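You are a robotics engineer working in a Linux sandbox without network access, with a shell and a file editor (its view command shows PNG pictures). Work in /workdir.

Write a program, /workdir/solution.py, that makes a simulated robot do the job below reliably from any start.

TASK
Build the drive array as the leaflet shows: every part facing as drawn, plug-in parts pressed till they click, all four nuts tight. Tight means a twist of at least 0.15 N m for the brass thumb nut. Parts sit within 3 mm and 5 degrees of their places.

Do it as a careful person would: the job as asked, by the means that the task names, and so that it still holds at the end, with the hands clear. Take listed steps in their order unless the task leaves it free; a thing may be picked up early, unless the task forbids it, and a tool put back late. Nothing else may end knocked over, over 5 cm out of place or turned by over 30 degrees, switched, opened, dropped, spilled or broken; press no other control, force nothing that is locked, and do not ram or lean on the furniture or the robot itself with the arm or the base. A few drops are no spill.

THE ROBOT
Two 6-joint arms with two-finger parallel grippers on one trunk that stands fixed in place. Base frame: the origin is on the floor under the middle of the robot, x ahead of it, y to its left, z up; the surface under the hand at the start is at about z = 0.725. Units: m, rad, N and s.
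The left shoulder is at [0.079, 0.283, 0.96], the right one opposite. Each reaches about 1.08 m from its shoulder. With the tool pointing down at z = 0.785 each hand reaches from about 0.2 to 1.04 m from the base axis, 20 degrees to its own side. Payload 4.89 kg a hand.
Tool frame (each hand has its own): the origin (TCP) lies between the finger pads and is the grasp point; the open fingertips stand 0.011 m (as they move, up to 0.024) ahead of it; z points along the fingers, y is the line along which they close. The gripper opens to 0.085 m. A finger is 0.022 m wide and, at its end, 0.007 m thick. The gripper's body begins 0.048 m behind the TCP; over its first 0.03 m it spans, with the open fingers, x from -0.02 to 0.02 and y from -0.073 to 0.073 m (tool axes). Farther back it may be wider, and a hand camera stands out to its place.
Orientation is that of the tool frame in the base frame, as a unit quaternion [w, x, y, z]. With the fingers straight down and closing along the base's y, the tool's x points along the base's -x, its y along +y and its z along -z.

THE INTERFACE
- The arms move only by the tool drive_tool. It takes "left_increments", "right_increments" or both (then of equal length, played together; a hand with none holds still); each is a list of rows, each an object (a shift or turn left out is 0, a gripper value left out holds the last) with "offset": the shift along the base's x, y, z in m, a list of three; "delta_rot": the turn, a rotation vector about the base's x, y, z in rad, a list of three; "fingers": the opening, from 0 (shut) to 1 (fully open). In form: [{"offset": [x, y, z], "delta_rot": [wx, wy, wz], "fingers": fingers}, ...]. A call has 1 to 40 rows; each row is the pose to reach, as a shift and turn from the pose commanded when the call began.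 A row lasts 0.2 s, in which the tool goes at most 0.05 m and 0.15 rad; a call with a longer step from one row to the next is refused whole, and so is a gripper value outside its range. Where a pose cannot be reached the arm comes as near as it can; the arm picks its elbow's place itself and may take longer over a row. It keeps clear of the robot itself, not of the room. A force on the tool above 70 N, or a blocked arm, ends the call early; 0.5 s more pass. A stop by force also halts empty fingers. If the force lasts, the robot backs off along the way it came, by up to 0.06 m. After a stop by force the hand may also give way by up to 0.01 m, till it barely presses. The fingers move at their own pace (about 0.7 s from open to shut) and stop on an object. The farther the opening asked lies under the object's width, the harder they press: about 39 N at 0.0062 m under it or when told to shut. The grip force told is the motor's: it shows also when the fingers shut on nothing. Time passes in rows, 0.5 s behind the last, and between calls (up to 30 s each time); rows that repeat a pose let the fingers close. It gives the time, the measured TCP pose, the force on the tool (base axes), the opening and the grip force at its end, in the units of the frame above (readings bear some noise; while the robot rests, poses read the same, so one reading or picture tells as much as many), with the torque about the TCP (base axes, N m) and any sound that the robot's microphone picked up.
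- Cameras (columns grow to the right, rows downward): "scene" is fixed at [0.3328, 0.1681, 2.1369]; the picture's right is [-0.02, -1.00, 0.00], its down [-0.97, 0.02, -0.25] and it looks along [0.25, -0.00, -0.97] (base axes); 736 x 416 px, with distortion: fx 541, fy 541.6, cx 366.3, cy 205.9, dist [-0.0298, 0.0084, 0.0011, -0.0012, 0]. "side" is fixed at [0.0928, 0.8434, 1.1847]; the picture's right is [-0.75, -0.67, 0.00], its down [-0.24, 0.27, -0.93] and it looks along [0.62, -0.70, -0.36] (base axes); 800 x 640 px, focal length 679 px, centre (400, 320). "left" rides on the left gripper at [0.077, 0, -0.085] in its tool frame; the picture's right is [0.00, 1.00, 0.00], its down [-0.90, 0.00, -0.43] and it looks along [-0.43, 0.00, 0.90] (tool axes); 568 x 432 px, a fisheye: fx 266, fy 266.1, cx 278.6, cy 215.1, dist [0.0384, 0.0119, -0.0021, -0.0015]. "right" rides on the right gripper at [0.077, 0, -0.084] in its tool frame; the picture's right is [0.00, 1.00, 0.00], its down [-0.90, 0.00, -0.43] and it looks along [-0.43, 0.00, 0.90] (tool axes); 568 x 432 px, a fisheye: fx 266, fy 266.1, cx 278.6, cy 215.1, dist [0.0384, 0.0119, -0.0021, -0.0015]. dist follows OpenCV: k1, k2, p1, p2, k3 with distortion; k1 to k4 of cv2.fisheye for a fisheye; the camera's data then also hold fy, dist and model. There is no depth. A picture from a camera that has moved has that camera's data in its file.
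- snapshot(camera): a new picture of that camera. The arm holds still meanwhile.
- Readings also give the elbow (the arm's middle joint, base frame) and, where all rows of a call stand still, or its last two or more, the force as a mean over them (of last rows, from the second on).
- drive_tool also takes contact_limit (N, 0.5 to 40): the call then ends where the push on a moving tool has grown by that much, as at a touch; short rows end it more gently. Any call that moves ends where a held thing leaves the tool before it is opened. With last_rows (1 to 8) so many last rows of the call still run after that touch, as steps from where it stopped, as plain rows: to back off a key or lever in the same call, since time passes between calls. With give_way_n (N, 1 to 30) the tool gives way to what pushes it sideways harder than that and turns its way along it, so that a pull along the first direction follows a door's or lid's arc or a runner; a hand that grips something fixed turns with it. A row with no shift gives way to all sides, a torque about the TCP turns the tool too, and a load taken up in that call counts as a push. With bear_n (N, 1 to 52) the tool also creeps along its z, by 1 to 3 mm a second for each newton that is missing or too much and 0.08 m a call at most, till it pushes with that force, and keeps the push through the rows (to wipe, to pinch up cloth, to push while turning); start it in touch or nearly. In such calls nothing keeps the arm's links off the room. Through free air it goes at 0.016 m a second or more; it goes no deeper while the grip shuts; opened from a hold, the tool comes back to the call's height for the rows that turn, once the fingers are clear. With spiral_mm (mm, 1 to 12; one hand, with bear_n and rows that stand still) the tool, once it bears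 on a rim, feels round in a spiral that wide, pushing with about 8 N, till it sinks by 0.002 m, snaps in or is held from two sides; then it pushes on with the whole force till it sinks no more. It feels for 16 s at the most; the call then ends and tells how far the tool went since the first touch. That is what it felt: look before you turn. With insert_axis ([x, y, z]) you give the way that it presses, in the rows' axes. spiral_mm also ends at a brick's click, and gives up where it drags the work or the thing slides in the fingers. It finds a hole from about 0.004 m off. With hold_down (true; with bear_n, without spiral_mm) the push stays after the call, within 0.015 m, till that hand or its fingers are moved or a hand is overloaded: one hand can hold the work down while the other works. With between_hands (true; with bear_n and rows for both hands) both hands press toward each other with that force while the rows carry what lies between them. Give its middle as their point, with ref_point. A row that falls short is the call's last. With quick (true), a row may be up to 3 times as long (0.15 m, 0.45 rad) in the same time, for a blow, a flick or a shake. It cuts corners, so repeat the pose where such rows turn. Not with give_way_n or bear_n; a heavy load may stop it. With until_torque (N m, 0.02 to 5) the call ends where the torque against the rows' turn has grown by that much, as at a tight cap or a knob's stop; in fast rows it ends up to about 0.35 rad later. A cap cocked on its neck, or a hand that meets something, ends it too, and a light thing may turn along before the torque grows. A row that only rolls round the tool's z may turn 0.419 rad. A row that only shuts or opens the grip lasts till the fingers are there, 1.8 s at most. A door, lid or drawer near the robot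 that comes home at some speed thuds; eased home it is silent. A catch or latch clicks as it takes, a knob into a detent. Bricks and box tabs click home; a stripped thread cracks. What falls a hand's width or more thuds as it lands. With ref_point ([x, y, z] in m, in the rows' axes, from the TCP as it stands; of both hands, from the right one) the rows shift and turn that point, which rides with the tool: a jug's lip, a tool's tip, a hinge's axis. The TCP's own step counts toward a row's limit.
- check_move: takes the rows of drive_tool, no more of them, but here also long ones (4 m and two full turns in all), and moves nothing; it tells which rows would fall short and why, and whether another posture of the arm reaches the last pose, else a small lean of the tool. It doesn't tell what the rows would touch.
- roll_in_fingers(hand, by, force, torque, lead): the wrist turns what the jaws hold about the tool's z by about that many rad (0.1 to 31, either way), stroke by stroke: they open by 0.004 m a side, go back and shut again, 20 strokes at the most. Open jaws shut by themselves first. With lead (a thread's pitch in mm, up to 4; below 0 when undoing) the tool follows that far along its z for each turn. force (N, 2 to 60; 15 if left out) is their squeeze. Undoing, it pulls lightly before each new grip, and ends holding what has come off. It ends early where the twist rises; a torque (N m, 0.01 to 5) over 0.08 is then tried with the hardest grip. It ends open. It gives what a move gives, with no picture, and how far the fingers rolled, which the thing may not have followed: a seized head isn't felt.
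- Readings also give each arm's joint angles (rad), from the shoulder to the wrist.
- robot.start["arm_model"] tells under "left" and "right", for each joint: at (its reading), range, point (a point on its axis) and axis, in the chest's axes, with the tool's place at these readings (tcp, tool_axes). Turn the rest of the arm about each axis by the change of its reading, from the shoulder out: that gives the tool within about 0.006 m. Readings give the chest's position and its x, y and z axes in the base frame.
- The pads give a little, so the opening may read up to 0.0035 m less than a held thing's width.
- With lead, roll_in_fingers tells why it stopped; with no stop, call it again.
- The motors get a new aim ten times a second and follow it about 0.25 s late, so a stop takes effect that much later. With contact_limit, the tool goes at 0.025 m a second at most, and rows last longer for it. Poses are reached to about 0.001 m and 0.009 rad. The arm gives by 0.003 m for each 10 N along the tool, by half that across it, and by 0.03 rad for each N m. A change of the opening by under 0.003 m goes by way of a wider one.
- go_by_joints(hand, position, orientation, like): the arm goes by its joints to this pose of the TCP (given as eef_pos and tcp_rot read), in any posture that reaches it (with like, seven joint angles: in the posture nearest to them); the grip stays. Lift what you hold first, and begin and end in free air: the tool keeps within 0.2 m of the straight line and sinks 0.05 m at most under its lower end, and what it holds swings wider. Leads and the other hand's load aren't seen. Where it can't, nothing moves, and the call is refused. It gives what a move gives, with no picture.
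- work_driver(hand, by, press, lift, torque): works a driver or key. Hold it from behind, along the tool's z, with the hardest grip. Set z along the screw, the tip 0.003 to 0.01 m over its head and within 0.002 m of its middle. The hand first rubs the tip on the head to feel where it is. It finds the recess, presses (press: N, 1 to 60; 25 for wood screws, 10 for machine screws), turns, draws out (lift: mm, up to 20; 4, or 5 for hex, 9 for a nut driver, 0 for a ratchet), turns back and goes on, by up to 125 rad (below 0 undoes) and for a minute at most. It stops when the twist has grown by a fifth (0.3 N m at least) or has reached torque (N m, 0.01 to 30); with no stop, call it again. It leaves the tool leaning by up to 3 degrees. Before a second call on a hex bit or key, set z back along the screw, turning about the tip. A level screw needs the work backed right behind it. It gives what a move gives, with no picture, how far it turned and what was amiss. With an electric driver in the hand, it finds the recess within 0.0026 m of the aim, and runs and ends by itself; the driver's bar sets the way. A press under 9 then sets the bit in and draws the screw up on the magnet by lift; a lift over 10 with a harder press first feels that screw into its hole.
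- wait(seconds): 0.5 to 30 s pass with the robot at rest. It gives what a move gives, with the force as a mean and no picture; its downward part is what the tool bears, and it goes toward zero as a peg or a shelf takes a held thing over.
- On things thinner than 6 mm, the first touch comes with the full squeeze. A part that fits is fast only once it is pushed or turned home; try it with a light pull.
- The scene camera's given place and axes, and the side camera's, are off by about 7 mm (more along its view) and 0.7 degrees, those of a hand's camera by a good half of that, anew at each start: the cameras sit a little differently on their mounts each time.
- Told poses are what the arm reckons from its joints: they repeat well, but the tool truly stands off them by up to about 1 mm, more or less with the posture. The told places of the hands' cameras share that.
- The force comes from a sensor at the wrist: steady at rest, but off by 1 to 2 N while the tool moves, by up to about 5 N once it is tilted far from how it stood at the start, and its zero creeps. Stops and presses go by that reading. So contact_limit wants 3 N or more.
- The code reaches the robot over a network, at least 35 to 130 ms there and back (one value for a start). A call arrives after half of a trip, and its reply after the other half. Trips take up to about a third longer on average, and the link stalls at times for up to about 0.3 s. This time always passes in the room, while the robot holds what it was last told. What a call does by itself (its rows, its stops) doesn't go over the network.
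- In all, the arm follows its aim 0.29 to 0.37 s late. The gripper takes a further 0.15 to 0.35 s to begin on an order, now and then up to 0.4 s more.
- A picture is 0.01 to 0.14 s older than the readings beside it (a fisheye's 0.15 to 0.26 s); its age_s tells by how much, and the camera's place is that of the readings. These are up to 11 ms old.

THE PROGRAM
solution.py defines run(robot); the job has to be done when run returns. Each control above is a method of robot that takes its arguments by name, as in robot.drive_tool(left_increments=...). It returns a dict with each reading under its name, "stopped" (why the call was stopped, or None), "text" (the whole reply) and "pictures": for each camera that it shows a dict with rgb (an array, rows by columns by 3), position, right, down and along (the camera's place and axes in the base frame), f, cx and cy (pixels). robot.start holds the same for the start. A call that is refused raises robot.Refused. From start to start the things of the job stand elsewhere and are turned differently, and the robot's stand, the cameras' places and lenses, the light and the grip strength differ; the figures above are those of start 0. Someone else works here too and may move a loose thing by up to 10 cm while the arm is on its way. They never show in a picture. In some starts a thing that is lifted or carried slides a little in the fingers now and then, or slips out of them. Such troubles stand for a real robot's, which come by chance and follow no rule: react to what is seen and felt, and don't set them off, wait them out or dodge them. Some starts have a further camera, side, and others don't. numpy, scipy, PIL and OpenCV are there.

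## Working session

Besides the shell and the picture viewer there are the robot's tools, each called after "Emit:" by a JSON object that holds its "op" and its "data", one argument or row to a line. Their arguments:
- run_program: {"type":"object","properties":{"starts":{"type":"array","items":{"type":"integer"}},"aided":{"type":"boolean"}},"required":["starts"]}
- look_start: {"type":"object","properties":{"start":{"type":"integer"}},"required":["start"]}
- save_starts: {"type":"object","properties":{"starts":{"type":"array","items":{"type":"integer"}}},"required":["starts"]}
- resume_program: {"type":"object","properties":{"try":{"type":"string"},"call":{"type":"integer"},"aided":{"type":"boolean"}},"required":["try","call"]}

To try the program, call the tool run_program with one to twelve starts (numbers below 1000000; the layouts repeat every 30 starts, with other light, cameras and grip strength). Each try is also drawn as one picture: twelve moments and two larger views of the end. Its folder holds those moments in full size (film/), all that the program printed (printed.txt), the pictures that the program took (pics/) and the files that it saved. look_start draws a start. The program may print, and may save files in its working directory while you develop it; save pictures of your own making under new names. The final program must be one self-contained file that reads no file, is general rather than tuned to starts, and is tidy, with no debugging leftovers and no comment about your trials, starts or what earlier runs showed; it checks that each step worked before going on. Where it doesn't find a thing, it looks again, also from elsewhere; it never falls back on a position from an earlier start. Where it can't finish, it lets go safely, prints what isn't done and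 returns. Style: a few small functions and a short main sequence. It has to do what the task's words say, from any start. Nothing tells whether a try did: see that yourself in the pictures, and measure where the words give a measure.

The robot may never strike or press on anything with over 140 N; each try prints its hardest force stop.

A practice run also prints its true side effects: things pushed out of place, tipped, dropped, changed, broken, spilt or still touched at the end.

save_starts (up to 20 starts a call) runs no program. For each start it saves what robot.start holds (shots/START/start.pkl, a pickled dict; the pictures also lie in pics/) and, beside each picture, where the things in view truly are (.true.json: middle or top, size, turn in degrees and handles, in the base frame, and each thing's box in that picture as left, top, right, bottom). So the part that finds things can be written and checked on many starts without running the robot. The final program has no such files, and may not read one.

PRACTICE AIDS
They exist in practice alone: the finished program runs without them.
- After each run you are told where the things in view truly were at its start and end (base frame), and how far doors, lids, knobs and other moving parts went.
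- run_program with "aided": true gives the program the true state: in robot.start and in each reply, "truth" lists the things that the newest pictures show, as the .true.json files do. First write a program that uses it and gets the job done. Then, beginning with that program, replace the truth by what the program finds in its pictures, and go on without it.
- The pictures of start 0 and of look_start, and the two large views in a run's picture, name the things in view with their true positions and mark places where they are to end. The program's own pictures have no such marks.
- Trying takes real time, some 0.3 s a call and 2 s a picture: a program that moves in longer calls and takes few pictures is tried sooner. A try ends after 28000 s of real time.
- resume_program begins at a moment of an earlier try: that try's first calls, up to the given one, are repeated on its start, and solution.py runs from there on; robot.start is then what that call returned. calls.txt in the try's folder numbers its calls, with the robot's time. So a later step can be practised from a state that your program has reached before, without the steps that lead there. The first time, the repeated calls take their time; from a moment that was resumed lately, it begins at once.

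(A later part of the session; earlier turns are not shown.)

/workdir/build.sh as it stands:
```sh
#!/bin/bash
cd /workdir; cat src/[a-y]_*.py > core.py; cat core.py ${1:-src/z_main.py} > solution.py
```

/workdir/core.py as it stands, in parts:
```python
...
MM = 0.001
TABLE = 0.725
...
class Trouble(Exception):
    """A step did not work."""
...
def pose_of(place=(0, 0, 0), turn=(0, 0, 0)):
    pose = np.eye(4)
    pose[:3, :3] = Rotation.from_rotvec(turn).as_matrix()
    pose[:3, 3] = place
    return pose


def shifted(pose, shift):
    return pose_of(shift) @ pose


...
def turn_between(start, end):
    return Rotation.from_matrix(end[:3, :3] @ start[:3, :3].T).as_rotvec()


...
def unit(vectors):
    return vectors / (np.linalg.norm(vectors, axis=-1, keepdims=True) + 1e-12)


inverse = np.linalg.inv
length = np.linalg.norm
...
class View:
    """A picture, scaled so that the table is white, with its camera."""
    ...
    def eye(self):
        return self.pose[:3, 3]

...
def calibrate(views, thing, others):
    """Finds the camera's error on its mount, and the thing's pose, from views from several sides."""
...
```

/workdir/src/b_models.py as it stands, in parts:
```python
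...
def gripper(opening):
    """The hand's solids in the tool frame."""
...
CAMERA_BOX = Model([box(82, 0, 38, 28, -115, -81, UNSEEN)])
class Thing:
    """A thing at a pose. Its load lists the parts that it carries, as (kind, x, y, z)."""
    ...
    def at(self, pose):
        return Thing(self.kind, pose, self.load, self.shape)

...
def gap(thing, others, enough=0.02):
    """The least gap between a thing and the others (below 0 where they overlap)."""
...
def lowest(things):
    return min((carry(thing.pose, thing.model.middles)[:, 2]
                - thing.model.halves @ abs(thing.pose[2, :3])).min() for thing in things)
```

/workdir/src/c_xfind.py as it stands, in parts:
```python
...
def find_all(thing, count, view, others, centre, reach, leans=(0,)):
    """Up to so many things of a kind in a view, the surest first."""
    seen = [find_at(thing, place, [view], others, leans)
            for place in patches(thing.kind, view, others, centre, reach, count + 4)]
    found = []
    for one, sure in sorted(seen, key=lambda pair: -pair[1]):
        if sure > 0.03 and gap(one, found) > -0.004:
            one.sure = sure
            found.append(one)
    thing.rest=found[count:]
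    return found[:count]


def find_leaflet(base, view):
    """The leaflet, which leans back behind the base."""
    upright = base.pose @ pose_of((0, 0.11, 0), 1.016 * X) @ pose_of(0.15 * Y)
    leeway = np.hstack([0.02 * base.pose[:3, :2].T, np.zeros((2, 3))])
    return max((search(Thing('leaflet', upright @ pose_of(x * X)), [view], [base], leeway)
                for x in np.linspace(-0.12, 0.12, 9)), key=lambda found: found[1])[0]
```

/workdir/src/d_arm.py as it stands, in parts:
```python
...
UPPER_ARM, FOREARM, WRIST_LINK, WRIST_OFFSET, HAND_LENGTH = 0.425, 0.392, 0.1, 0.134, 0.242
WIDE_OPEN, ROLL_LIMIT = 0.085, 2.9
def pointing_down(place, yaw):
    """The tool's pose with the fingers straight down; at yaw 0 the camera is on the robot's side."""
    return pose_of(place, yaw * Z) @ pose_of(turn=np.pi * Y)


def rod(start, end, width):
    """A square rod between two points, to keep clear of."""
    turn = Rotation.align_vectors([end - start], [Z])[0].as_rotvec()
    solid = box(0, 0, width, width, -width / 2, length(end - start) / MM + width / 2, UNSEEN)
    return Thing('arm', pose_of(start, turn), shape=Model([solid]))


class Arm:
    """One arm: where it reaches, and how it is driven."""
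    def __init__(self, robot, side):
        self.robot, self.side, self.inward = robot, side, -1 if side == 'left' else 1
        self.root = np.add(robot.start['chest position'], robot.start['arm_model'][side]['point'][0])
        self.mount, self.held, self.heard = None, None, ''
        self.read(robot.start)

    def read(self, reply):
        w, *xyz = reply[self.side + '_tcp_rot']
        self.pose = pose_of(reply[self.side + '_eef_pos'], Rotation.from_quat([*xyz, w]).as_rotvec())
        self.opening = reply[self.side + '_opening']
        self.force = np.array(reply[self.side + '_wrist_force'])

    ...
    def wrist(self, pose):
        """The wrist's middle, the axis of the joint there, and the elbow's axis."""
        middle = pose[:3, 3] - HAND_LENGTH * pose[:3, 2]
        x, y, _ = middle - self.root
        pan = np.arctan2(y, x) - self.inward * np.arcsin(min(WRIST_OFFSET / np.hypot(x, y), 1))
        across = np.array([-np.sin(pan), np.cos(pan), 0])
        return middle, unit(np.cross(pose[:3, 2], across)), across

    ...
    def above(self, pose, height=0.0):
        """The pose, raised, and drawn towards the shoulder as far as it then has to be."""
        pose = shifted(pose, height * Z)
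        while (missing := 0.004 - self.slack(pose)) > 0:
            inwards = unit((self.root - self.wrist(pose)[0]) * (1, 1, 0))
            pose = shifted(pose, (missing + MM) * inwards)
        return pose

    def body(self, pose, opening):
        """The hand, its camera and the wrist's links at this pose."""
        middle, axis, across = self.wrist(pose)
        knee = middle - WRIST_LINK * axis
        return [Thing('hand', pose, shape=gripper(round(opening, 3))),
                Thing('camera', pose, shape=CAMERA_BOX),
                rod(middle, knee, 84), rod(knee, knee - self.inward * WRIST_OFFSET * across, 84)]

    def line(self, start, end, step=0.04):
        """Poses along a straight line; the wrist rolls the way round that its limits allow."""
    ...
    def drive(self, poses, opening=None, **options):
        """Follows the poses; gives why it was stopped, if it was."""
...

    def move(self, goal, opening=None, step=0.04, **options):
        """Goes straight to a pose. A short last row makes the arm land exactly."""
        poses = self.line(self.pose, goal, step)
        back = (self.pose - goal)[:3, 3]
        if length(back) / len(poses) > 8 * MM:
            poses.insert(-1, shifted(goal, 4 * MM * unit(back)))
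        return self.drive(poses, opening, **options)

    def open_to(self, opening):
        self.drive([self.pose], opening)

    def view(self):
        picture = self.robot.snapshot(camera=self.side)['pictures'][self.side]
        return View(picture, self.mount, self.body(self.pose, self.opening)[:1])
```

```bash
cd /workdir && python - <<'E'
s=open('src/d_arm.py').read()
s=s.replace('''        """The hand, its camera and the wrist's links at this pose."""
        middle, axis, across = self.wrist(pose)
        knee = middle - WRIST_LINK * axis
        return [Thing('hand', pose, shape=gripper(round(opening, 3))),
                Thing('camera', pose, shape=CAMERA_BOX),
                rod(middle, knee, 84), rod(knee, knee - self.inward * WRIST_OFFSET * across, 84)]
''','''        """The wrist's links, the camera, the hand and what it holds, at this pose."""
        middle, axis, across = self.wrist(pose)
        knee = middle - WRIST_LINK * axis
        return [rod(middle, knee, 84), rod(knee, knee - self.inward * WRIST_OFFSET * across, 84),
                Thing('camera', pose, shape=CAMERA_BOX),
                Thing('hand', pose, shape=gripper(round(opening, 3))),
                *([self.held.at(pose @ inverse(self.hold))] if self.held else [])]
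''')
s=s.replace("self.mount, self.held, self.heard = None, None, ''","self.mount, self.heard = None, ''\n        self.held = self.hold = None  # the part in the hand, and the tool's pose in its frame")
s=s.replace("self.body(self.pose, self.opening)[:1])","self.body(self.pose, self.opening)[3:])")
open('src/d_arm.py','w').write(s)
E
cat > src/g_bench.py <<'E'

# ---------------------------------------------------------------- the bench

CARRY_HEIGHT = TABLE + 0.175

# Where the hand stands to look, in the kit's axes: x, y, z (m), and its turn (degrees).
AROUND_BASE = [(-.06, -.06, .19, 0), (-.07, 0, .19, 90), (0, .02, .19, 180), (.07, 0, .19, -90), (.06, -.06, .19, 0)]
ALONG_TABLE = [[(-.36, -.06, .25, 0), (-.12, -.12, .25, 0), (.16, -.1, .25, 0), (.34, -.02, .25, 0)],
               [(.42, .04, .22, -70), (.2, -.12, .22, -70), (-.1, .04, .22, 180), (-.4, -.1, .22, 70)]]


class Bench:
    """What is known of the things on the table, and the arms; the first is the one at work."""

    def __init__(self, robot):
        self.robot, self.things, self.base = robot, [], None
        self.arms = [Arm(robot, 'left'), Arm(robot, 'right')]

    @property
    def arm(self):
        return self.arms[0]

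    def others(self, thing):
        return [other for other in self.things if other is not thing]

    def use(self, arm):
        if arm is not self.arm:
            self.park()
            self.arms.reverse()

    def park(self):
        self.travel(pointing_down((0.33, -0.5 * self.arm.inward, 1.05), 0))

    def raised(self, pose):
        """The pose, so high that the hand and what it holds pass over everything."""
        return self.arm.above(pose, max(CARRY_HEIGHT - lowest(self.arm.body(pose, self.arm.opening)), 0))

    def travel(self, goal, opening=None):
        """Goes up, across and down to a pose, by a way that keeps clear of the leaflet."""
        arm, tall = self.arm, [thing for thing in self.things if thing.kind in ('leaflet', 'room')]
        way = [goal]
        if length((goal - arm.pose)[:2, 3]) > 0.015 or length(turn_between(arm.pose, goal)) > 0.15:
            for back in (0, 0.06, 0.12, 0.2):
                start, end = self.raised(arm.pose), self.raised(goal)
                inwards = -back * self.base.pose[:3, 1] if back else np.zeros(3)
                way = [start, shifted(start, inwards), shifted(end, inwards), end, goal]
                if all(gap(piece, tall) > 0.005 for pose in arm.route(start, way[1:4])
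                       for piece in arm.body(pose, WIDE_OPEN)):
                    break
        if stopped := arm.follow(way, opening):
            raise Trouble(f'the {arm.side} arm was stopped: {stopped}')

    def look_from(self, places):
        views = []
        for *place, turn in places:
            pose = self.arm.above(self.base.pose @ pointing_down(place, np.radians(90 + turn)))
            roll = self.arm.roll(pose)
            self.travel(pose @ pose_of(turn=(np.clip(roll, -ROLL_LIMIT, ROLL_LIMIT) - roll) * Z), WIDE_OPEN)
            views.append(self.arm.view())
        return views
E
python - <<'E'
s=open('/workdir/src/d_arm.py').read()
a=s.index("    def move(self"); b=s.index("    def open_to")
s=s[:a]+'''    def route(self, start, way, step=0.04):
        """Poses within reach along straight lines through the given ones."""
        return [self.above(pose) for here, there in zip([start, *way], way)
                if not np.allclose(here, there, atol=1e-5) for pose in self.line(here, there, step)]

    def follow(self, way, opening=None, step=0.04, **options):
        """Goes through the given poses. A short last row makes the arm land exactly."""
        *poses, goal = [self.pose, *self.route(self.pose, way, step)]
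        back = (poses[-1] - goal)[:3, 3] if poses else np.zeros(3)
        landing = [shifted(goal, 3 * MM * unit(back))] if length(back) > 6 * MM else []
        return self.drive([*poses[1:], *landing, goal], opening, **options)

'''+s[b:]
open('/workdir/src/d_arm.py','w').write(s)
E
cat > exp_head.py <<'E'

import pickle, time
PICS = {}
def txt(p): return f"{np.round(p[:3,3]*1000,1)} {np.round(Rotation.from_matrix(p[:3,:3]).as_euler('ZYX',degrees=True),2)}"
class Spy:
    def __init__(s,r): s.r=r; s.start=r.start; s.Refused=r.Refused; s.n=0; s.last=None; s.bench=None
    def __getattr__(s,k):
        def f(**a):
            s.n+=1; r=getattr(s.r,k)(**a)
            if k=='snapshot':
                b=s.bench; arm=b.arm
                PICS[s.n]=dict(r['pictures'][a['camera']],camera=a['camera'],mount=arm.mount,tool=arm.pose,opening=arm.opening,held=arm.held and (arm.held.kind,arm.hold),things=[(t.kind,t.pose,t.load) for t in b.things],truth=r.get('truth'))
            else: s.last=r
            return r
        return f
E
cat exp_head.py > exp4.py; cat >> exp4.py <<'E'
def run(robot):
    robot=Spy(robot); b=robot.bench=Bench(robot)
    try:
        b.use(b.arms[1]); b.park()
        scene=View(robot.snapshot(camera='scene')['pictures']['scene'])
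        b.base=base=find_all(Thing('base',np.eye(4)),1,scene,[],(.7,0),.9)[0]
        b.things=[base,find_leaflet(base,scene),Thing('room',base.pose)]
        for arm in sorted(b.arms,key=lambda a:-length(a.root-base.middle)):
            if length(arm.root-base.middle)>1.12: continue
            b.use(arm); views=b.look_from(AROUND_BASE)
            try:
                arm.mount,seen=calibrate(views,base,[]); base.pose=seen.pose; print(arm.side,txt(arm.mount),txt(seen.pose))
            except Trouble as e: print(arm.side,e)
        for places in ALONG_TABLE: b.look_from(places)
        PICS['mounts']={a.side:a.mount for a in b.arms}
    finally: pickle.dump(PICS,open('pics.pkl','wb'))
E
sed -i 's/sure > 0.03/sure > 0.03/' src/c_xfind.py; ./build.sh exp4.py; python -c "import solution"
```

```text
(no output)
```

Emit:
{"op": "run_program", "data": {
  "starts": [62,63,64,65,66,72,74,82,84,88,69,80]
}}

```text
start 62: the program ran to its end; ended at 99 s after 43 calls; force stops 0; side effects: none; picture: runs/009_start62/film.png
truly, at the start (base frame, m): cooling fan middle [0.722, -0.236, 0.747], turned -95.0 degrees; cooling fan middle [1.007, -0.213, 0.755], turned -97.0 degrees; dust filter middle [0.894, -0.216, 0.761], turned -90.0 degrees; top plate middle [0.818, 0.327, 0.739], turned -2.0 degrees; backup battery middle [0.688, -0.061, 0.735], turned 33.0 degrees; memory module middle [0.778, -0.176, 0.748], turned -90.0 degrees; memory module middle [0.778, -0.258, 0.748], turned -90.0 degrees; copper heat sink middle [0.607, 0.2, 0.737], turned 155.0 degrees; boot stick middle [0.814, -0.259, 0.753], turned -90.0 degrees; controller card middle [0.811, -0.179, 0.76], turned -90.0 degrees; array drive middle [0.646, -0.138, 0.783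], turned -83.0 degrees; array drive middle [0.649, -0.165, 0.783], turned -83.0 degrees; array drive middle [0.653, -0.193, 0.783], turned -83.0 degrees; array drive middle [0.656, -0.221, 0.783], turned -83.0 degrees; brass thumb nut middle [0.643, 0.122, 0.732], turned 19.0 degrees; brass thumb nut middle [0.702, 0.154, 0.732], turned 36.0 degrees
truly, at the end (base frame, m): cooling fan middle [0.722, -0.236, 0.747], turned -95.0 degrees; cooling fan middle [1.007, -0.213, 0.755], turned -97.0 degrees; dust filter middle [0.894, -0.216, 0.761], turned -90.0 degrees; top plate middle [0.818, 0.327, 0.739], turned -2.0 degrees; backup battery middle [0.688, -0.061, 0.735], turned 33.0 degrees; memory module middle [0.778, -0.176, 0.748], turned -90.0 degrees; memory module middle [0.778, -0.258, 0.748], turned -90.0 degrees; copper heat sink middle [0.607, 0.2, 0.737], turned 155.0 degrees; boot stick middle [0.814, -0.259, 0.753], turned -90.0 degrees; controller card middle [0.811, -0.179, 0.76], turned -90.0 degrees; array drive middle [0.646, -0.138, 0.783], turned -83.0 degrees; array drive middle [0.649, -0.165, 0.783], turned -83.0 degrees; array drive middle [0.653, -0.193, 0.783], turned -83.0 degrees; array drive middle [0.656, -0.221, 0.783], turned -83.0 degrees; brass thumb nut middle [0.643, 0.122, 0.732], turned 19.0 degrees; brass thumb nut middle [0.702, 0.154, 0.732], turned 36.0 degrees
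right [-3.   1.8  6.8] [ 0.22 -0.04  0.19] [813.7  50.9 722. ] [-90.09   0.     0.  ]
left [-0.   4.   0.4] [ 0.38  0.27 -0.56] [813.9  51.6 722. ] [-90.1   0.    0. ]

start 63: the program ran to its end; ended at 98 s after 43 calls; force stops 0; side effects: none; picture: runs/009_start63/film.png
truly, at the start (base frame, m): cooling fan middle [0.875, -0.003, 0.755], turned 7.0 degrees; cooling fan middle [0.951, -0.136, 0.755], turned -104.0 degrees; dust filter middle [0.9, -0.1, 0.761], turned -90.0 degrees; top plate middle [0.758, 0.458, 0.739], turned -92.0 degrees; backup battery middle [0.671, 0.233, 0.735], turned 50.0 degrees; memory module middle [0.784, -0.059, 0.748], turned -90.0 degrees; memory module middle [0.784, -0.141, 0.748], turned -90.0 degrees; copper heat sink middle [0.625, 0.127, 0.737], turned 170.0 degrees; boot stick middle [0.82, -0.142, 0.753], turned -90.0 degrees; controller card middle [0.818, -0.062, 0.76], turned -90.0 degrees; array drive middle [0.694, -0.1, 0.783], turned -107.0 degrees; array drive middle [0.686, -0.127, 0.783], turned -107.0 degrees; array drive middle [0.677, -0.154, 0.783], turned -107.0 degrees; array drive middle [0.669, -0.181, 0.783], turned -107.0 degrees; brass thumb nut middle [0.702, 0.291, 0.732], turned 123.0 degrees; brass thumb nut middle [0.695, 0.129, 0.732], turned -41.0 degrees
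truly, at the end (base frame, m): cooling fan middle [0.875, -0.003, 0.755], turned 7.0 degrees; cooling fan middle [0.951, -0.136, 0.755], turned -104.0 degrees; dust filter middle [0.9, -0.1, 0.761], turned -90.0 degrees; top plate middle [0.758, 0.458, 0.739], turned -92.0 degrees; backup battery middle [0.671, 0.233, 0.735], turned 50.0 degrees; memory module middle [0.784, -0.059, 0.748], turned -90.0 degrees; memory module middle [0.784, -0.141, 0.748], turned -90.0 degrees; copper heat sink middle [0.625, 0.127, 0.737], turned 170.0 degrees; boot stick middle [0.82, -0.142, 0.753], turned -90.0 degrees; controller card middle [0.818, -0.062, 0.76], turned -90.0 degrees; array drive middle [0.694, -0.1, 0.783], turned -107.0 degrees; array drive middle [0.686, -0.127, 0.783], turned -107.0 degrees; array drive middle [0.677, -0.154, 0.783], turned -107.0 degrees; array drive middle [0.669, -0.181, 0.783], turned -107.0 degrees; brass thumb nut middle [0.702, 0.291, 0.732], turned 123.0 degrees; brass thumb nut middle [0.695, 0.129, 0.732], turned -41.0 degrees
right [ 3.9 -1.6  2.4] [ 0.2  -0.24 -0.74] [814.1 149.7 722. ] [-90.36   0.     0.  ]
left [-2.7  1.6  5.8] [-0.42 -0.13 -0.2 ] [814.3 149.2 722. ] [-90.25   0.     0.  ]

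start 64: the program ran to its end; ended at 64 s after 31 calls; force stops 0; side effects: none; picture: runs/009_start64/film.png
truly, at the start (base frame, m): cooling fan middle [0.428, -0.797, 0.755], turned 29.0 degrees; cooling fan middle [0.503, -0.886, 0.755], turned -126.0 degrees; dust filter middle [0.601, -0.742, 0.761], turned -135.0 degrees; top plate middle [0.902, -0.301, 0.739], turned -151.0 degrees; backup battery middle [0.558, -0.47, 0.735], turned 9.0 degrees; memory module middle [0.548, -0.631, 0.748], turned -135.0 degrees; memory module middle [0.49, -0.689, 0.748], turned -135.0 degrees; copper heat sink middle [0.595, -0.363, 0.737], turned 21.0 degrees; boot stick middle [0.515, -0.716, 0.753], turned -135.0 degrees; controller card middle [0.57, -0.657, 0.76], turned -135.0 degrees; array drive middle [0.464, -0.542, 0.783], turned -116.0 degrees; array drive middle [0.452, -0.567, 0.783], turned -116.0 degrees; array drive middle [0.44, -0.592, 0.783], turned -116.0 degrees; array drive middle [0.427, -0.617, 0.783], turned -116.0 degrees; brass thumb nut middle [0.714, -0.264, 0.732], turned -50.0 degrees; brass thumb nut middle [0.789, -0.196, 0.732], turned -17.0 degrees
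truly, at the end (base frame, m): cooling fan middle [0.428, -0.797, 0.755], turned 29.0 degrees; cooling fan middle [0.503, -0.886, 0.755], turned -126.0 degrees; dust filter middle [0.601, -0.742, 0.761], turned -135.0 degrees; top plate middle [0.902, -0.301, 0.739], turned -151.0 degrees; backup battery middle [0.558, -0.47, 0.735], turned 9.0 degrees; memory module middle [0.548, -0.631, 0.748], turned -135.0 degrees; memory module middle [0.49, -0.689, 0.748], turned -135.0 degrees; copper heat sink middle [0.595, -0.363, 0.737], turned 21.0 degrees; boot stick middle [0.515, -0.716, 0.753], turned -135.0 degrees; controller card middle [0.57, -0.657, 0.76], turned -135.0 degrees; array drive middle [0.464, -0.542, 0.783], turned -116.0 degrees; array drive middle [0.452, -0.567, 0.783], turned -116.0 degrees; array drive middle [0.44, -0.592, 0.783], turned -116.0 degrees; array drive middle [0.427, -0.617, 0.783], turned -116.0 degrees; brass thumb nut middle [0.714, -0.264, 0.732], turned -50.0 degrees; brass thumb nut middle [0.789, -0.196, 0.732], turned -17.0 degrees
right [ 3.   1.2 -5.2] [ 0.14  0.41 -0.54] [ 717.4 -506.   722. ] [-134.95    0.      0.  ]

start 65: the program ran to its end; ended at 94 s after 43 calls; force stops 0; side effects: none; picture: runs/009_start65/film.png
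truly, at the start (base frame, m): cooling fan middle [0.919, -0.272, 0.755], turned -7.0 degrees; cooling fan middle [1.04, -0.272, 0.755], turned 94.0 degrees; dust filter middle [0.993, -0.143, 0.761], turned -96.0 degrees; top plate middle [0.977, 0.453, 0.739], turned 15.0 degrees; backup battery middle [0.785, 0.036, 0.735], turned -19.0 degrees; memory module middle [0.881, -0.091, 0.748], turned -96.0 degrees; memory module middle [0.873, -0.173, 0.748], turned -96.0 degrees; copper heat sink middle [0.927, 0.29, 0.737], turned 161.0 degrees; boot stick middle [0.909, -0.177, 0.753], turned -96.0 degrees; controller card middle [0.914, -0.097, 0.76], turned -96.0 degrees; array drive middle [0.734, -0.114, 0.783], turned -79.0 degrees; array drive middle [0.739, -0.141, 0.783], turned -79.0 degrees; array drive middle [0.744, -0.169, 0.783], turned -79.0 degrees; array drive middle [0.749, -0.196, 0.783], turned -79.0 degrees; brass thumb nut middle [0.793, 0.283, 0.732], turned 73.0 degrees; brass thumb nut middle [0.762, 0.166, 0.732], turned 176.0 degrees
truly, at the end (base frame, m): cooling fan middle [0.919, -0.272, 0.755], turned -7.0 degrees; cooling fan middle [1.04, -0.272, 0.755], turned 94.0 degrees; dust filter middle [0.993, -0.143, 0.761], turned -96.0 degrees; top plate middle [0.977, 0.453, 0.739], turned 15.0 degrees; backup battery middle [0.785, 0.036, 0.735], turned -19.0 degrees; memory module middle [0.881, -0.091, 0.748], turned -96.0 degrees; memory module middle [0.873, -0.173, 0.748], turned -96.0 degrees; copper heat sink middle [0.927, 0.29, 0.737], turned 161.0 degrees; boot stick middle [0.909, -0.177, 0.753], turned -96.0 degrees; controller card middle [0.914, -0.097, 0.76], turned -96.0 degrees; array drive middle [0.734,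 -0.114, 0.783], turned -79.0 degrees; array drive middle [0.739, -0.141, 0.783], turned -79.0 degrees; array drive middle [0.744, -0.169, 0.783], turned -79.0 degrees; array drive middle [0.749, -0.196, 0.783], turned -79.0 degrees; brass thumb nut middle [0.793, 0.283, 0.732], turned 73.0 degrees; brass thumb nut middle [0.762, 0.166, 0.732], turned 176.0 degrees
right the base is not seen well enough
left the base is not seen well enough

start 66: the program ran to its end; ended at 98 s after 43 calls; force stops 0; side effects: none; picture: runs/009_start66/film.png
truly, at the start (base frame, m): cooling fan middle [0.921, -0.272, 0.755], turned 92.0 degrees; cooling fan middle [0.721, -0.287, 0.755], turned -174.0 degrees; dust filter middle [0.95, -0.132, 0.761], turned -92.0 degrees; top plate middle [0.868, 0.34, 0.739], turned -6.0 degrees; backup battery middle [0.699, 0.026, 0.735], turned -4.0 degrees; memory module middle [0.836, -0.087, 0.748], turned -92.0 degrees; memory module middle [0.833, -0.169, 0.748], turned -92.0 degrees; copper heat sink middle [0.688, 0.339, 0.737], turned -129.0 degrees; boot stick middle [0.869, -0.171, 0.753], turned -92.0 degrees; controller card middle [0.869, -0.091, 0.76], turned -92.0 degrees; array drive middle [0.739, -0.056, 0.783], turned -89.0 degrees; array drive middle [0.74, -0.084, 0.783], turned -89.0 degrees; array drive middle [0.74, -0.112, 0.783], turned -89.0 degrees; array drive middle [0.74, -0.14, 0.783], turned -89.0 degrees; brass thumb nut middle [0.834, 0.48, 0.732], turned -112.0 degrees; brass thumb nut middle [0.761, 0.502, 0.732], turned 60.0 degrees
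truly, at the end (base frame, m): cooling fan middle [0.921, -0.272, 0.755], turned 92.0 degrees; cooling fan middle [0.721, -0.287, 0.755], turned -174.0 degrees; dust filter middle [0.95, -0.132, 0.761], turned -92.0 degrees; top plate middle [0.868, 0.34, 0.739], turned -6.0 degrees; backup battery middle [0.699, 0.026, 0.735], turned -4.0 degrees; memory module middle [0.836, -0.087, 0.748], turned -92.0 degrees; memory module middle [0.833, -0.169, 0.748], turned -92.0 degrees; copper heat sink middle [0.688, 0.339, 0.737], turned -129.0 degrees; boot stick middle [0.869, -0.171, 0.753], turned -92.0 degrees; controller card middle [0.869, -0.091, 0.76], turned -92.0 degrees; array drive middle [0.739, -0.056, 0.783], turned -89.0 degrees; array drive middle [0.74, -0.084, 0.783], turned -89.0 degrees; array drive middle [0.74, -0.112, 0.783], turned -89.0 degrees; array drive middle [0.74, -0.14, 0.783], turned -89.0 degrees; brass thumb nut middle [0.834, 0.48, 0.732], turned -112.0 degrees; brass thumb nut middle [0.761, 0.502, 0.732], turned 60.0 degrees
right [-1.2 -2.7  7.6] [ 0.01  0.82 -0.18] [865.  100.6 722. ] [-90.08   0.     0.  ]
left [0.8 3.  5.1] [0.29 0.21 0.11] [865.2 100.3 722. ] [-90.15   0.     0.  ]

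start 72: the program ran to its end; ended at 98 s after 43 calls; force stops 0; side effects: none; picture: runs/009_start72/film.png
truly, at the start (base frame, m): cooling fan middle [0.866, -0.112, 0.763], turned -102.0 degrees; cooling fan middle [0.734, -0.006, 0.755], turned 176.0 degrees; dust filter middle [0.895, -0.158, 0.761], turned -102.0 degrees; top plate middle [0.806, 0.472, 0.739], turned 74.0 degrees; backup battery middle [0.622, 0.016, 0.735], turned -11.0 degrees; memory module middle [0.79, -0.093, 0.748], turned -102.0 degrees; memory module middle [0.773, -0.173, 0.748], turned -102.0 degrees; copper heat sink middle [0.669, 0.143, 0.737], turned 56.0 degrees; boot stick middle [0.808, -0.182, 0.753], turned -102.0 degrees; controller card middle [0.823, -0.103, 0.76], turned -102.0 degrees; array drive middle [0.651, -0.092, 0.783], turned -72.0 degrees; array drive middle [0.66, -0.119, 0.783], turned -72.0 degrees; array drive middle [0.668, -0.146, 0.783], turned -72.0 degrees; array drive middle [0.677, -0.172, 0.783], turned -72.0 degrees; brass thumb nut middle [0.653, 0.521, 0.732], turned 164.0 degrees; brass thumb nut middle [0.628, 0.417, 0.732], turned -176.0 degrees
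truly, at the end (base frame, m): cooling fan middle [0.866, -0.112, 0.763], turned -102.0 degrees; cooling fan middle [0.734, -0.006, 0.755], turned 176.0 degrees; dust filter middle [0.895, -0.158, 0.761], turned -102.0 degrees; top plate middle [0.806, 0.472, 0.739], turned 74.0 degrees; backup battery middle [0.622, 0.016, 0.735], turned -11.0 degrees; memory module middle [0.79, -0.093, 0.748], turned -102.0 degrees; memory module middle [0.773, -0.173, 0.748], turned -102.0 degrees; copper heat sink middle [0.669, 0.143, 0.737], turned 56.0 degrees; boot stick middle [0.808, -0.182, 0.753], turned -102.0 degrees; controller card middle [0.823, -0.103, 0.76], turned -102.0 degrees; array drive middle [0.651, -0.092, 0.783], turned -72.0 degrees; array drive middle [0.66, -0.119, 0.783], turned -72.0 degrees; array drive middle [0.668, -0.146, 0.783], turned -72.0 degrees; array drive middle [0.677, -0.172, 0.783], turned -72.0 degrees; brass thumb nut middle [0.653, 0.521, 0.732], turned 164.0 degrees; brass thumb nut middle [0.628, 0.417, 0.732], turned -176.0 degrees
right [ 1.9 -1.5 10.2] [ 0.17 -0.11  0.24] [815.2 149.7 722. ] [-90.02   0.     0.  ]
left [ 2.3 -0.3 -1.4] [-0.08  0.54  0.13] [815.3 150.3 722. ] [-90.09   0.     0.  ]

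start 74: the program ran to its end; ended at 98 s after 43 calls; force stops 0; side effects: none; picture: runs/009_start74/film.png
truly, at the start (base frame, m): cooling fan middle [0.974, -0.192, 0.755], turned -8.0 degrees; cooling fan middle [0.743, -0.114, 0.755], turned 86.0 degrees; dust filter middle [0.9, -0.1, 0.761], turned -90.0 degrees; top plate middle [0.825, 0.395, 0.739], turned 0.0 degrees; backup battery middle [0.669, 0.017, 0.735], turned 2.0 degrees; memory module middle [0.784, -0.059, 0.748], turned -90.0 degrees; memory module middle [0.784, -0.141, 0.748], turned -90.0 degrees; copper heat sink middle [0.651, 0.337, 0.737], turned 167.0 degrees; boot stick middle [0.82, -0.142, 0.753], turned -90.0 degrees; controller card middle [0.818, -0.062, 0.76], turned -90.0 degrees; array drive middle [0.644, -0.083, 0.783], turned -82.0 degrees; array drive middle [0.648, -0.111, 0.783], turned -82.0 degrees; array drive middle [0.651, -0.139, 0.783], turned -82.0 degrees; array drive middle [0.655, -0.167, 0.783], turned -82.0 degrees; brass thumb nut middle [0.695, 0.153, 0.732], turned 81.0 degrees; brass thumb nut middle [0.921, 0.226, 0.732], turned 103.0 degrees
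truly, at the end (base frame, m): cooling fan middle [0.974, -0.192, 0.755], turned -8.0 degrees; cooling fan middle [0.743, -0.114, 0.755], turned 86.0 degrees; dust filter middle [0.9, -0.1, 0.761], turned -90.0 degrees; top plate middle [0.825, 0.395, 0.739], turned 0.0 degrees; backup battery middle [0.669, 0.017, 0.735], turned 2.0 degrees; memory module middle [0.784, -0.059, 0.748], turned -90.0 degrees; memory module middle [0.784, -0.141, 0.748], turned -90.0 degrees; copper heat sink middle [0.651, 0.337, 0.737], turned 167.0 degrees; boot stick middle [0.82, -0.142, 0.753], turned -90.0 degrees; controller card middle [0.818, -0.062, 0.76], turned -90.0 degrees; array drive middle [0.644, -0.083, 0.783], turned -82.0 degrees; array drive middle [0.648, -0.111, 0.783], turned -82.0 degrees; array drive middle [0.651, -0.139, 0.783], turned -82.0 degrees; array drive middle [0.655, -0.167, 0.783], turned -82.0 degrees; brass thumb nut middle [0.695, 0.153, 0.732], turned 81.0 degrees; brass thumb nut middle [0.921, 0.226, 0.732], turned 103.0 degrees
right [-0.1  0.3  7.4] [0.45 0.15 0.03] [816.1 149.4 722. ] [-90.07   0.     0.  ]
left [-1.8  0.5  3.4] [ 0.35 -0.16 -0.15] [816.4 149.3 722. ] [-90.29   0.     0.  ]

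start 82: the program ran to its end; ended at 95 s after 43 calls; force stops 0; side effects: none; picture: runs/009_start82/film.png
truly, at the start (base frame, m): cooling fan middle [0.97, -0.285, 0.755], turned -146.0 degrees; cooling fan middle [0.853, -0.309, 0.76], turned -102.0 degrees; dust filter middle [0.9, -0.2, 0.761], turned -90.0 degrees; top plate middle [0.796, 0.338, 0.739], turned -115.0 degrees; backup battery middle [0.669, -0.019, 0.735], turned -137.0 degrees; memory module middle [0.784, -0.159, 0.748], turned -90.0 degrees; memory module middle [0.784, -0.241, 0.748], turned -90.0 degrees; copper heat sink middle [0.609, 0.151, 0.737], turned 95.0 degrees; boot stick middle [0.82, -0.242, 0.753], turned -90.0 degrees; controller card middle [0.818, -0.162, 0.76], turned -90.0 degrees; array drive middle [0.669, -0.153, 0.783], turned -68.0 degrees; array drive middle [0.679, -0.179, 0.783], turned -68.0 degrees; array drive middle [0.689, -0.205, 0.783], turned -68.0 degrees; array drive middle [0.7, -0.231, 0.783], turned -68.0 degrees; brass thumb nut middle [0.606, 0.223, 0.732], turned 85.0 degrees; brass thumb nut middle [0.591, 0.348, 0.732], turned -163.0 degrees
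truly, at the end (base frame, m): cooling fan middle [0.97, -0.285, 0.755], turned -146.0 degrees; cooling fan middle [0.853, -0.309, 0.76], turned -102.0 degrees; dust filter middle [0.9, -0.2, 0.761], turned -90.0 degrees; top plate middle [0.796, 0.338, 0.739], turned -115.0 degrees; backup battery middle [0.669, -0.019, 0.735], turned -137.0 degrees; memory module middle [0.784, -0.159, 0.748], turned -90.0 degrees; memory module middle [0.784, -0.241, 0.748], turned -90.0 degrees; copper heat sink middle [0.609, 0.151, 0.737], turned 95.0 degrees; boot stick middle [0.82, -0.242, 0.753], turned -90.0 degrees; controller card middle [0.818, -0.162, 0.76], turned -90.0 degrees; array drive middle [0.669, -0.153, 0.783], turned -68.0 degrees; array drive middle [0.679, -0.179, 0.783], turned -68.0 degrees; array drive middle [0.689, -0.205, 0.783], turned -68.0 degrees; array drive middle [0.7, -0.231, 0.783], turned -68.0 degrees; brass thumb nut middle [0.606, 0.223, 0.732], turned 85.0 degrees; brass thumb nut middle [0.591, 0.348, 0.732], turned -163.0 degrees
right [-1.2 -0.7  7.1] [-0.29 -0.1  -0.08] [814.2  49.6 722. ] [-89.91   0.     0.  ]
left [ 1.9  3.  -2.4] [ 0.74  0.14 -0.51] [815.1  49.9 722. ] [-90.29   0.     0.  ]

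start 84: the program ran to its end; ended at 100 s after 43 calls; force stops 0; side effects: none; picture: runs/009_start84/film.png
truly, at the start (base frame, m): cooling fan middle [0.984, -0.073, 0.755], turned 160.0 degrees; cooling fan middle [0.732, 0.037, 0.755], turned -98.0 degrees; dust filter middle [0.9, 0.0, 0.761], turned -90.0 degrees; top plate middle [0.818, 0.479, 0.739], turned 3.0 degrees; backup battery middle [0.609, 0.268, 0.735], turned 107.0 degrees; memory module middle [0.784, 0.041, 0.748], turned -90.0 degrees; memory module middle [0.784, -0.041, 0.748], turned -90.0 degrees; copper heat sink middle [0.636, 0.51, 0.737], turned -14.0 degrees; boot stick middle [0.82, -0.042, 0.753], turned -90.0 degrees; controller card middle [0.818, 0.038, 0.76], turned -90.0 degrees; array drive middle [0.656, 0.186, 0.783], turned -95.0 degrees; array drive middle [0.653, 0.158, 0.783], turned -95.0 degrees; array drive middle [0.651, 0.13, 0.783], turned -95.0 degrees; array drive middle [0.649, 0.102, 0.783], turned -95.0 degrees; brass thumb nut middle [0.621, 0.419, 0.732], turned 68.0 degrees; brass thumb nut middle [0.668, 0.381, 0.732], turned -176.0 degrees
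truly, at the end (base frame, m): cooling fan middle [0.984, -0.073, 0.755], turned 160.0 degrees; cooling fan middle [0.732, 0.037, 0.755], turned -98.0 degrees; dust filter middle [0.9, 0.0, 0.761], turned -90.0 degrees; top plate middle [0.818, 0.479, 0.739], turned 3.0 degrees; backup battery middle [0.609, 0.268, 0.735], turned 107.0 degrees; memory module middle [0.784, 0.041, 0.748], turned -90.0 degrees; memory module middle [0.784, -0.041, 0.748], turned -90.0 degrees; copper heat sink middle [0.636, 0.51, 0.737], turned -14.0 degrees; boot stick middle [0.82, -0.042, 0.753], turned -90.0 degrees; controller card middle [0.818, 0.038, 0.76], turned -90.0 degrees; array drive middle [0.656, 0.186, 0.783], turned -95.0 degrees; array drive middle [0.653, 0.158, 0.783], turned -95.0 degrees; array drive middle [0.651, 0.13, 0.783], turned -95.0 degrees; array drive middle [0.649, 0.102, 0.783], turned -95.0 degrees; brass thumb nut middle [0.621, 0.419, 0.732], turned 68.0 degrees; brass thumb nut middle [0.668, 0.381, 0.732], turned -176.0 degrees
right [-0.6 -1.1 -1.1] [-0.14 -0.06  0.09] [815.1 250.5 722. ] [-89.93   0.     0.  ]
left [-0.7  1.4 -6.4] [ 0.04 -0.16 -0.44] [815.8 250.  722. ] [-90.09   0.     0.  ]

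start 88: the program ran to its end; ended at 99 s after 43 calls; force stops 0; side effects: none; picture: runs/009_start88/film.png
truly, at the start (base frame, m): cooling fan middle [0.929, -0.224, 0.763], turned -10.0 degrees; cooling fan middle [1.084, -0.207, 0.755], turned 94.0 degrees; dust filter middle [0.989, -0.141, 0.761], turned -87.0 degrees; top plate middle [0.925, 0.345, 0.739], turned 0.0 degrees; backup battery middle [0.717, 0.224, 0.735], turned 128.0 degrees; memory module middle [0.871, -0.107, 0.748], turned -87.0 degrees; memory module middle [0.876, -0.189, 0.748], turned -87.0 degrees; copper heat sink middle [0.788, 0.217, 0.737], turned -144.0 degrees; boot stick middle [0.912, -0.187, 0.753], turned -87.0 degrees; controller card middle [0.905, -0.108, 0.76], turned -87.0 degrees; array drive middle [0.735, -0.081, 0.783], turned -89.0 degrees; array drive middle [0.735, -0.109, 0.783], turned -89.0 degrees; array drive middle [0.736, -0.137, 0.783], turned -89.0 degrees; array drive middle [0.736, -0.165, 0.783], turned -89.0 degrees; brass thumb nut middle [0.861, 0.465, 0.732], turned 45.0 degrees; brass thumb nut middle [0.768, 0.49, 0.732], turned -178.0 degrees
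truly, at the end (base frame, m): cooling fan middle [0.929, -0.224, 0.763], turned -10.0 degrees; cooling fan middle [1.084, -0.207, 0.755], turned 94.0 degrees; dust filter middle [0.989, -0.141, 0.761], turned -87.0 degrees; top plate middle [0.925, 0.345, 0.739], turned 0.0 degrees; backup battery middle [0.717, 0.224, 0.735], turned 128.0 degrees; memory module middle [0.871, -0.107, 0.748], turned -87.0 degrees; memory module middle [0.876, -0.189, 0.748], turned -87.0 degrees; copper heat sink middle [0.788, 0.217, 0.737], turned -144.0 degrees; boot stick middle [0.912, -0.187, 0.753], turned -87.0 degrees; controller card middle [0.905, -0.108, 0.76], turned -87.0 degrees; array drive middle [0.735, -0.081, 0.783], turned -89.0 degrees; array drive middle [0.735, -0.109, 0.783], turned -89.0 degrees; array drive middle [0.736, -0.137, 0.783], turned -89.0 degrees; array drive middle [0.736, -0.165, 0.783], turned -89.0 degrees; brass thumb nut middle [0.861, 0.465, 0.732], turned 45.0 degrees; brass thumb nut middle [0.768, 0.49, 0.732], turned -178.0 degrees
right [-0.9 -0.1  8.1] [-0.56 -0.35 -0.05] [915.2 100.6 722. ] [-89.84   0.     0.  ]
left [ 1.1  3.3 -1.2] [ 0.36  0.24 -0.14] [914.9 100.3 722. ] [-90.07   0.     0.  ]

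start 69: the program ran to its end; ended at 96 s after 43 calls; force stops 0; side effects: none; picture: runs/009_start69/film.png
truly, at the start (base frame, m): cooling fan middle [1.058, -0.219, 0.755], turned -166.0 degrees; cooling fan middle [0.638, -0.298, 0.755], turned -126.0 degrees; dust filter middle [0.9, -0.2, 0.761], turned -90.0 degrees; top plate middle [0.762, 0.369, 0.739], turned 2.0 degrees; backup battery middle [0.665, -0.014, 0.735], turned 100.0 degrees; memory module middle [0.784, -0.159, 0.748], turned -90.0 degrees; memory module middle [0.784, -0.241, 0.748], turned -90.0 degrees; copper heat sink middle [0.682, 0.15, 0.737], turned 103.0 degrees; boot stick middle [0.82, -0.242, 0.753], turned -90.0 degrees; controller card middle [0.818, -0.162, 0.76], turned -90.0 degrees; array drive middle [0.705, -0.105, 0.783], turned -91.0 degrees; array drive middle [0.704, -0.133, 0.783], turned -91.0 degrees; array drive middle [0.704, -0.161, 0.783], turned -91.0 degrees; array drive middle [0.703, -0.189, 0.783], turned -91.0 degrees; brass thumb nut middle [0.773, 0.201, 0.732], turned 64.0 degrees; brass thumb nut middle [0.696, 0.094, 0.732], turned 37.0 degrees
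truly, at the end (base frame, m): cooling fan middle [1.058, -0.219, 0.755], turned -166.0 degrees; cooling fan middle [0.638, -0.298, 0.755], turned -126.0 degrees; dust filter middle [0.9, -0.2, 0.761], turned -90.0 degrees; top plate middle [0.762, 0.369, 0.739], turned 2.0 degrees; backup battery middle [0.665, -0.014, 0.735], turned 100.0 degrees; memory module middle [0.784, -0.159, 0.748], turned -90.0 degrees; memory module middle [0.784, -0.241, 0.748], turned -90.0 degrees; copper heat sink middle [0.682, 0.15, 0.737], turned 103.0 degrees; boot stick middle [0.82, -0.242, 0.753], turned -90.0 degrees; controller card middle [0.818, -0.162, 0.76], turned -90.0 degrees; array drive middle [0.705, -0.105, 0.783], turned -91.0 degrees; array drive middle [0.704, -0.133, 0.783], turned -91.0 degrees; array drive middle [0.704, -0.161, 0.783], turned -91.0 degrees; array drive middle [0.703, -0.189, 0.783], turned -91.0 degrees; brass thumb nut middle [0.773, 0.201, 0.732], turned 64.0 degrees; brass thumb nut middle [0.696, 0.094, 0.732], turned 37.0 degrees
right [-0.7  1.7 -6. ] [ 0.3  -0.19 -0.08] [816.1  49.2 722. ] [-90.11   0.     0.  ]
left [-2.2  6.  -4.1] [ 0.49 -0.22  0.08] [815.   49.9 722. ] [-89.95   0.     0.  ]

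start 80: the program ran to its end; ended at 101 s after 43 calls; force stops 0; side effects: none; picture: runs/009_start80/film.png
truly, at the start (base frame, m): cooling fan middle [1.047, -0.049, 0.755], turned 132.0 degrees; cooling fan middle [0.836, -0.205, 0.755], turned 168.0 degrees; dust filter middle [0.888, -0.059, 0.761], turned -88.0 degrees; top plate middle [0.83, 0.474, 0.739], turned -89.0 degrees; backup battery middle [0.694, 0.061, 0.735], turned -59.0 degrees; memory module middle [0.77, -0.022, 0.748], turned -88.0 degrees; memory module middle [0.774, -0.104, 0.748], turned -88.0 degrees; copper heat sink middle [0.623, 0.079, 0.737], turned 164.0 degrees; boot stick middle [0.81, -0.104, 0.753], turned -88.0 degrees; controller card middle [0.804, -0.024, 0.76], turned -88.0 degrees; array drive middle [0.651, -0.01, 0.783], turned -84.0 degrees; array drive middle [0.653, -0.038, 0.783], turned -84.0 degrees; array drive middle [0.656, -0.066, 0.783], turned -84.0 degrees; array drive middle [0.659, -0.094, 0.783], turned -84.0 degrees; brass thumb nut middle [0.664, 0.268, 0.732], turned 126.0 degrees; brass thumb nut middle [0.674, 0.553, 0.732], turned 130.0 degrees
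truly, at the end (base frame, m): cooling fan middle [1.047, -0.049, 0.755], turned 132.0 degrees; cooling fan middle [0.836, -0.205, 0.755], turned 168.0 degrees; dust filter middle [0.888, -0.059, 0.761], turned -88.0 degrees; top plate middle [0.83, 0.474, 0.739], turned -89.0 degrees; backup battery middle [0.694, 0.061, 0.735], turned -59.0 degrees; memory module middle [0.77, -0.022, 0.748], turned -88.0 degrees; memory module middle [0.774, -0.104, 0.748], turned -88.0 degrees; copper heat sink middle [0.623, 0.079, 0.737], turned 164.0 degrees; boot stick middle [0.81, -0.104, 0.753], turned -88.0 degrees; controller card middle [0.804, -0.024, 0.76], turned -88.0 degrees; array drive middle [0.651, -0.01, 0.783], turned -84.0 degrees; array drive middle [0.653, -0.038, 0.783], turned -84.0 degrees; array drive middle [0.656, -0.066, 0.783], turned -84.0 degrees; array drive middle [0.659, -0.094, 0.783], turned -84.0 degrees; brass thumb nut middle [0.664, 0.268, 0.732], turned 126.0 degrees; brass thumb nut middle [0.674, 0.553, 0.732], turned 130.0 degrees
right [-0.2  1.2 -3.8] [-0.74  0.16  0.11] [816.  199.5 722. ] [-89.93   0.     0.  ]
left [0.8 2.8 5.5] [ 0.14  0.09 -0.43] [815.8 199.5 722. ] [-90.06   0.     0.  ]
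```

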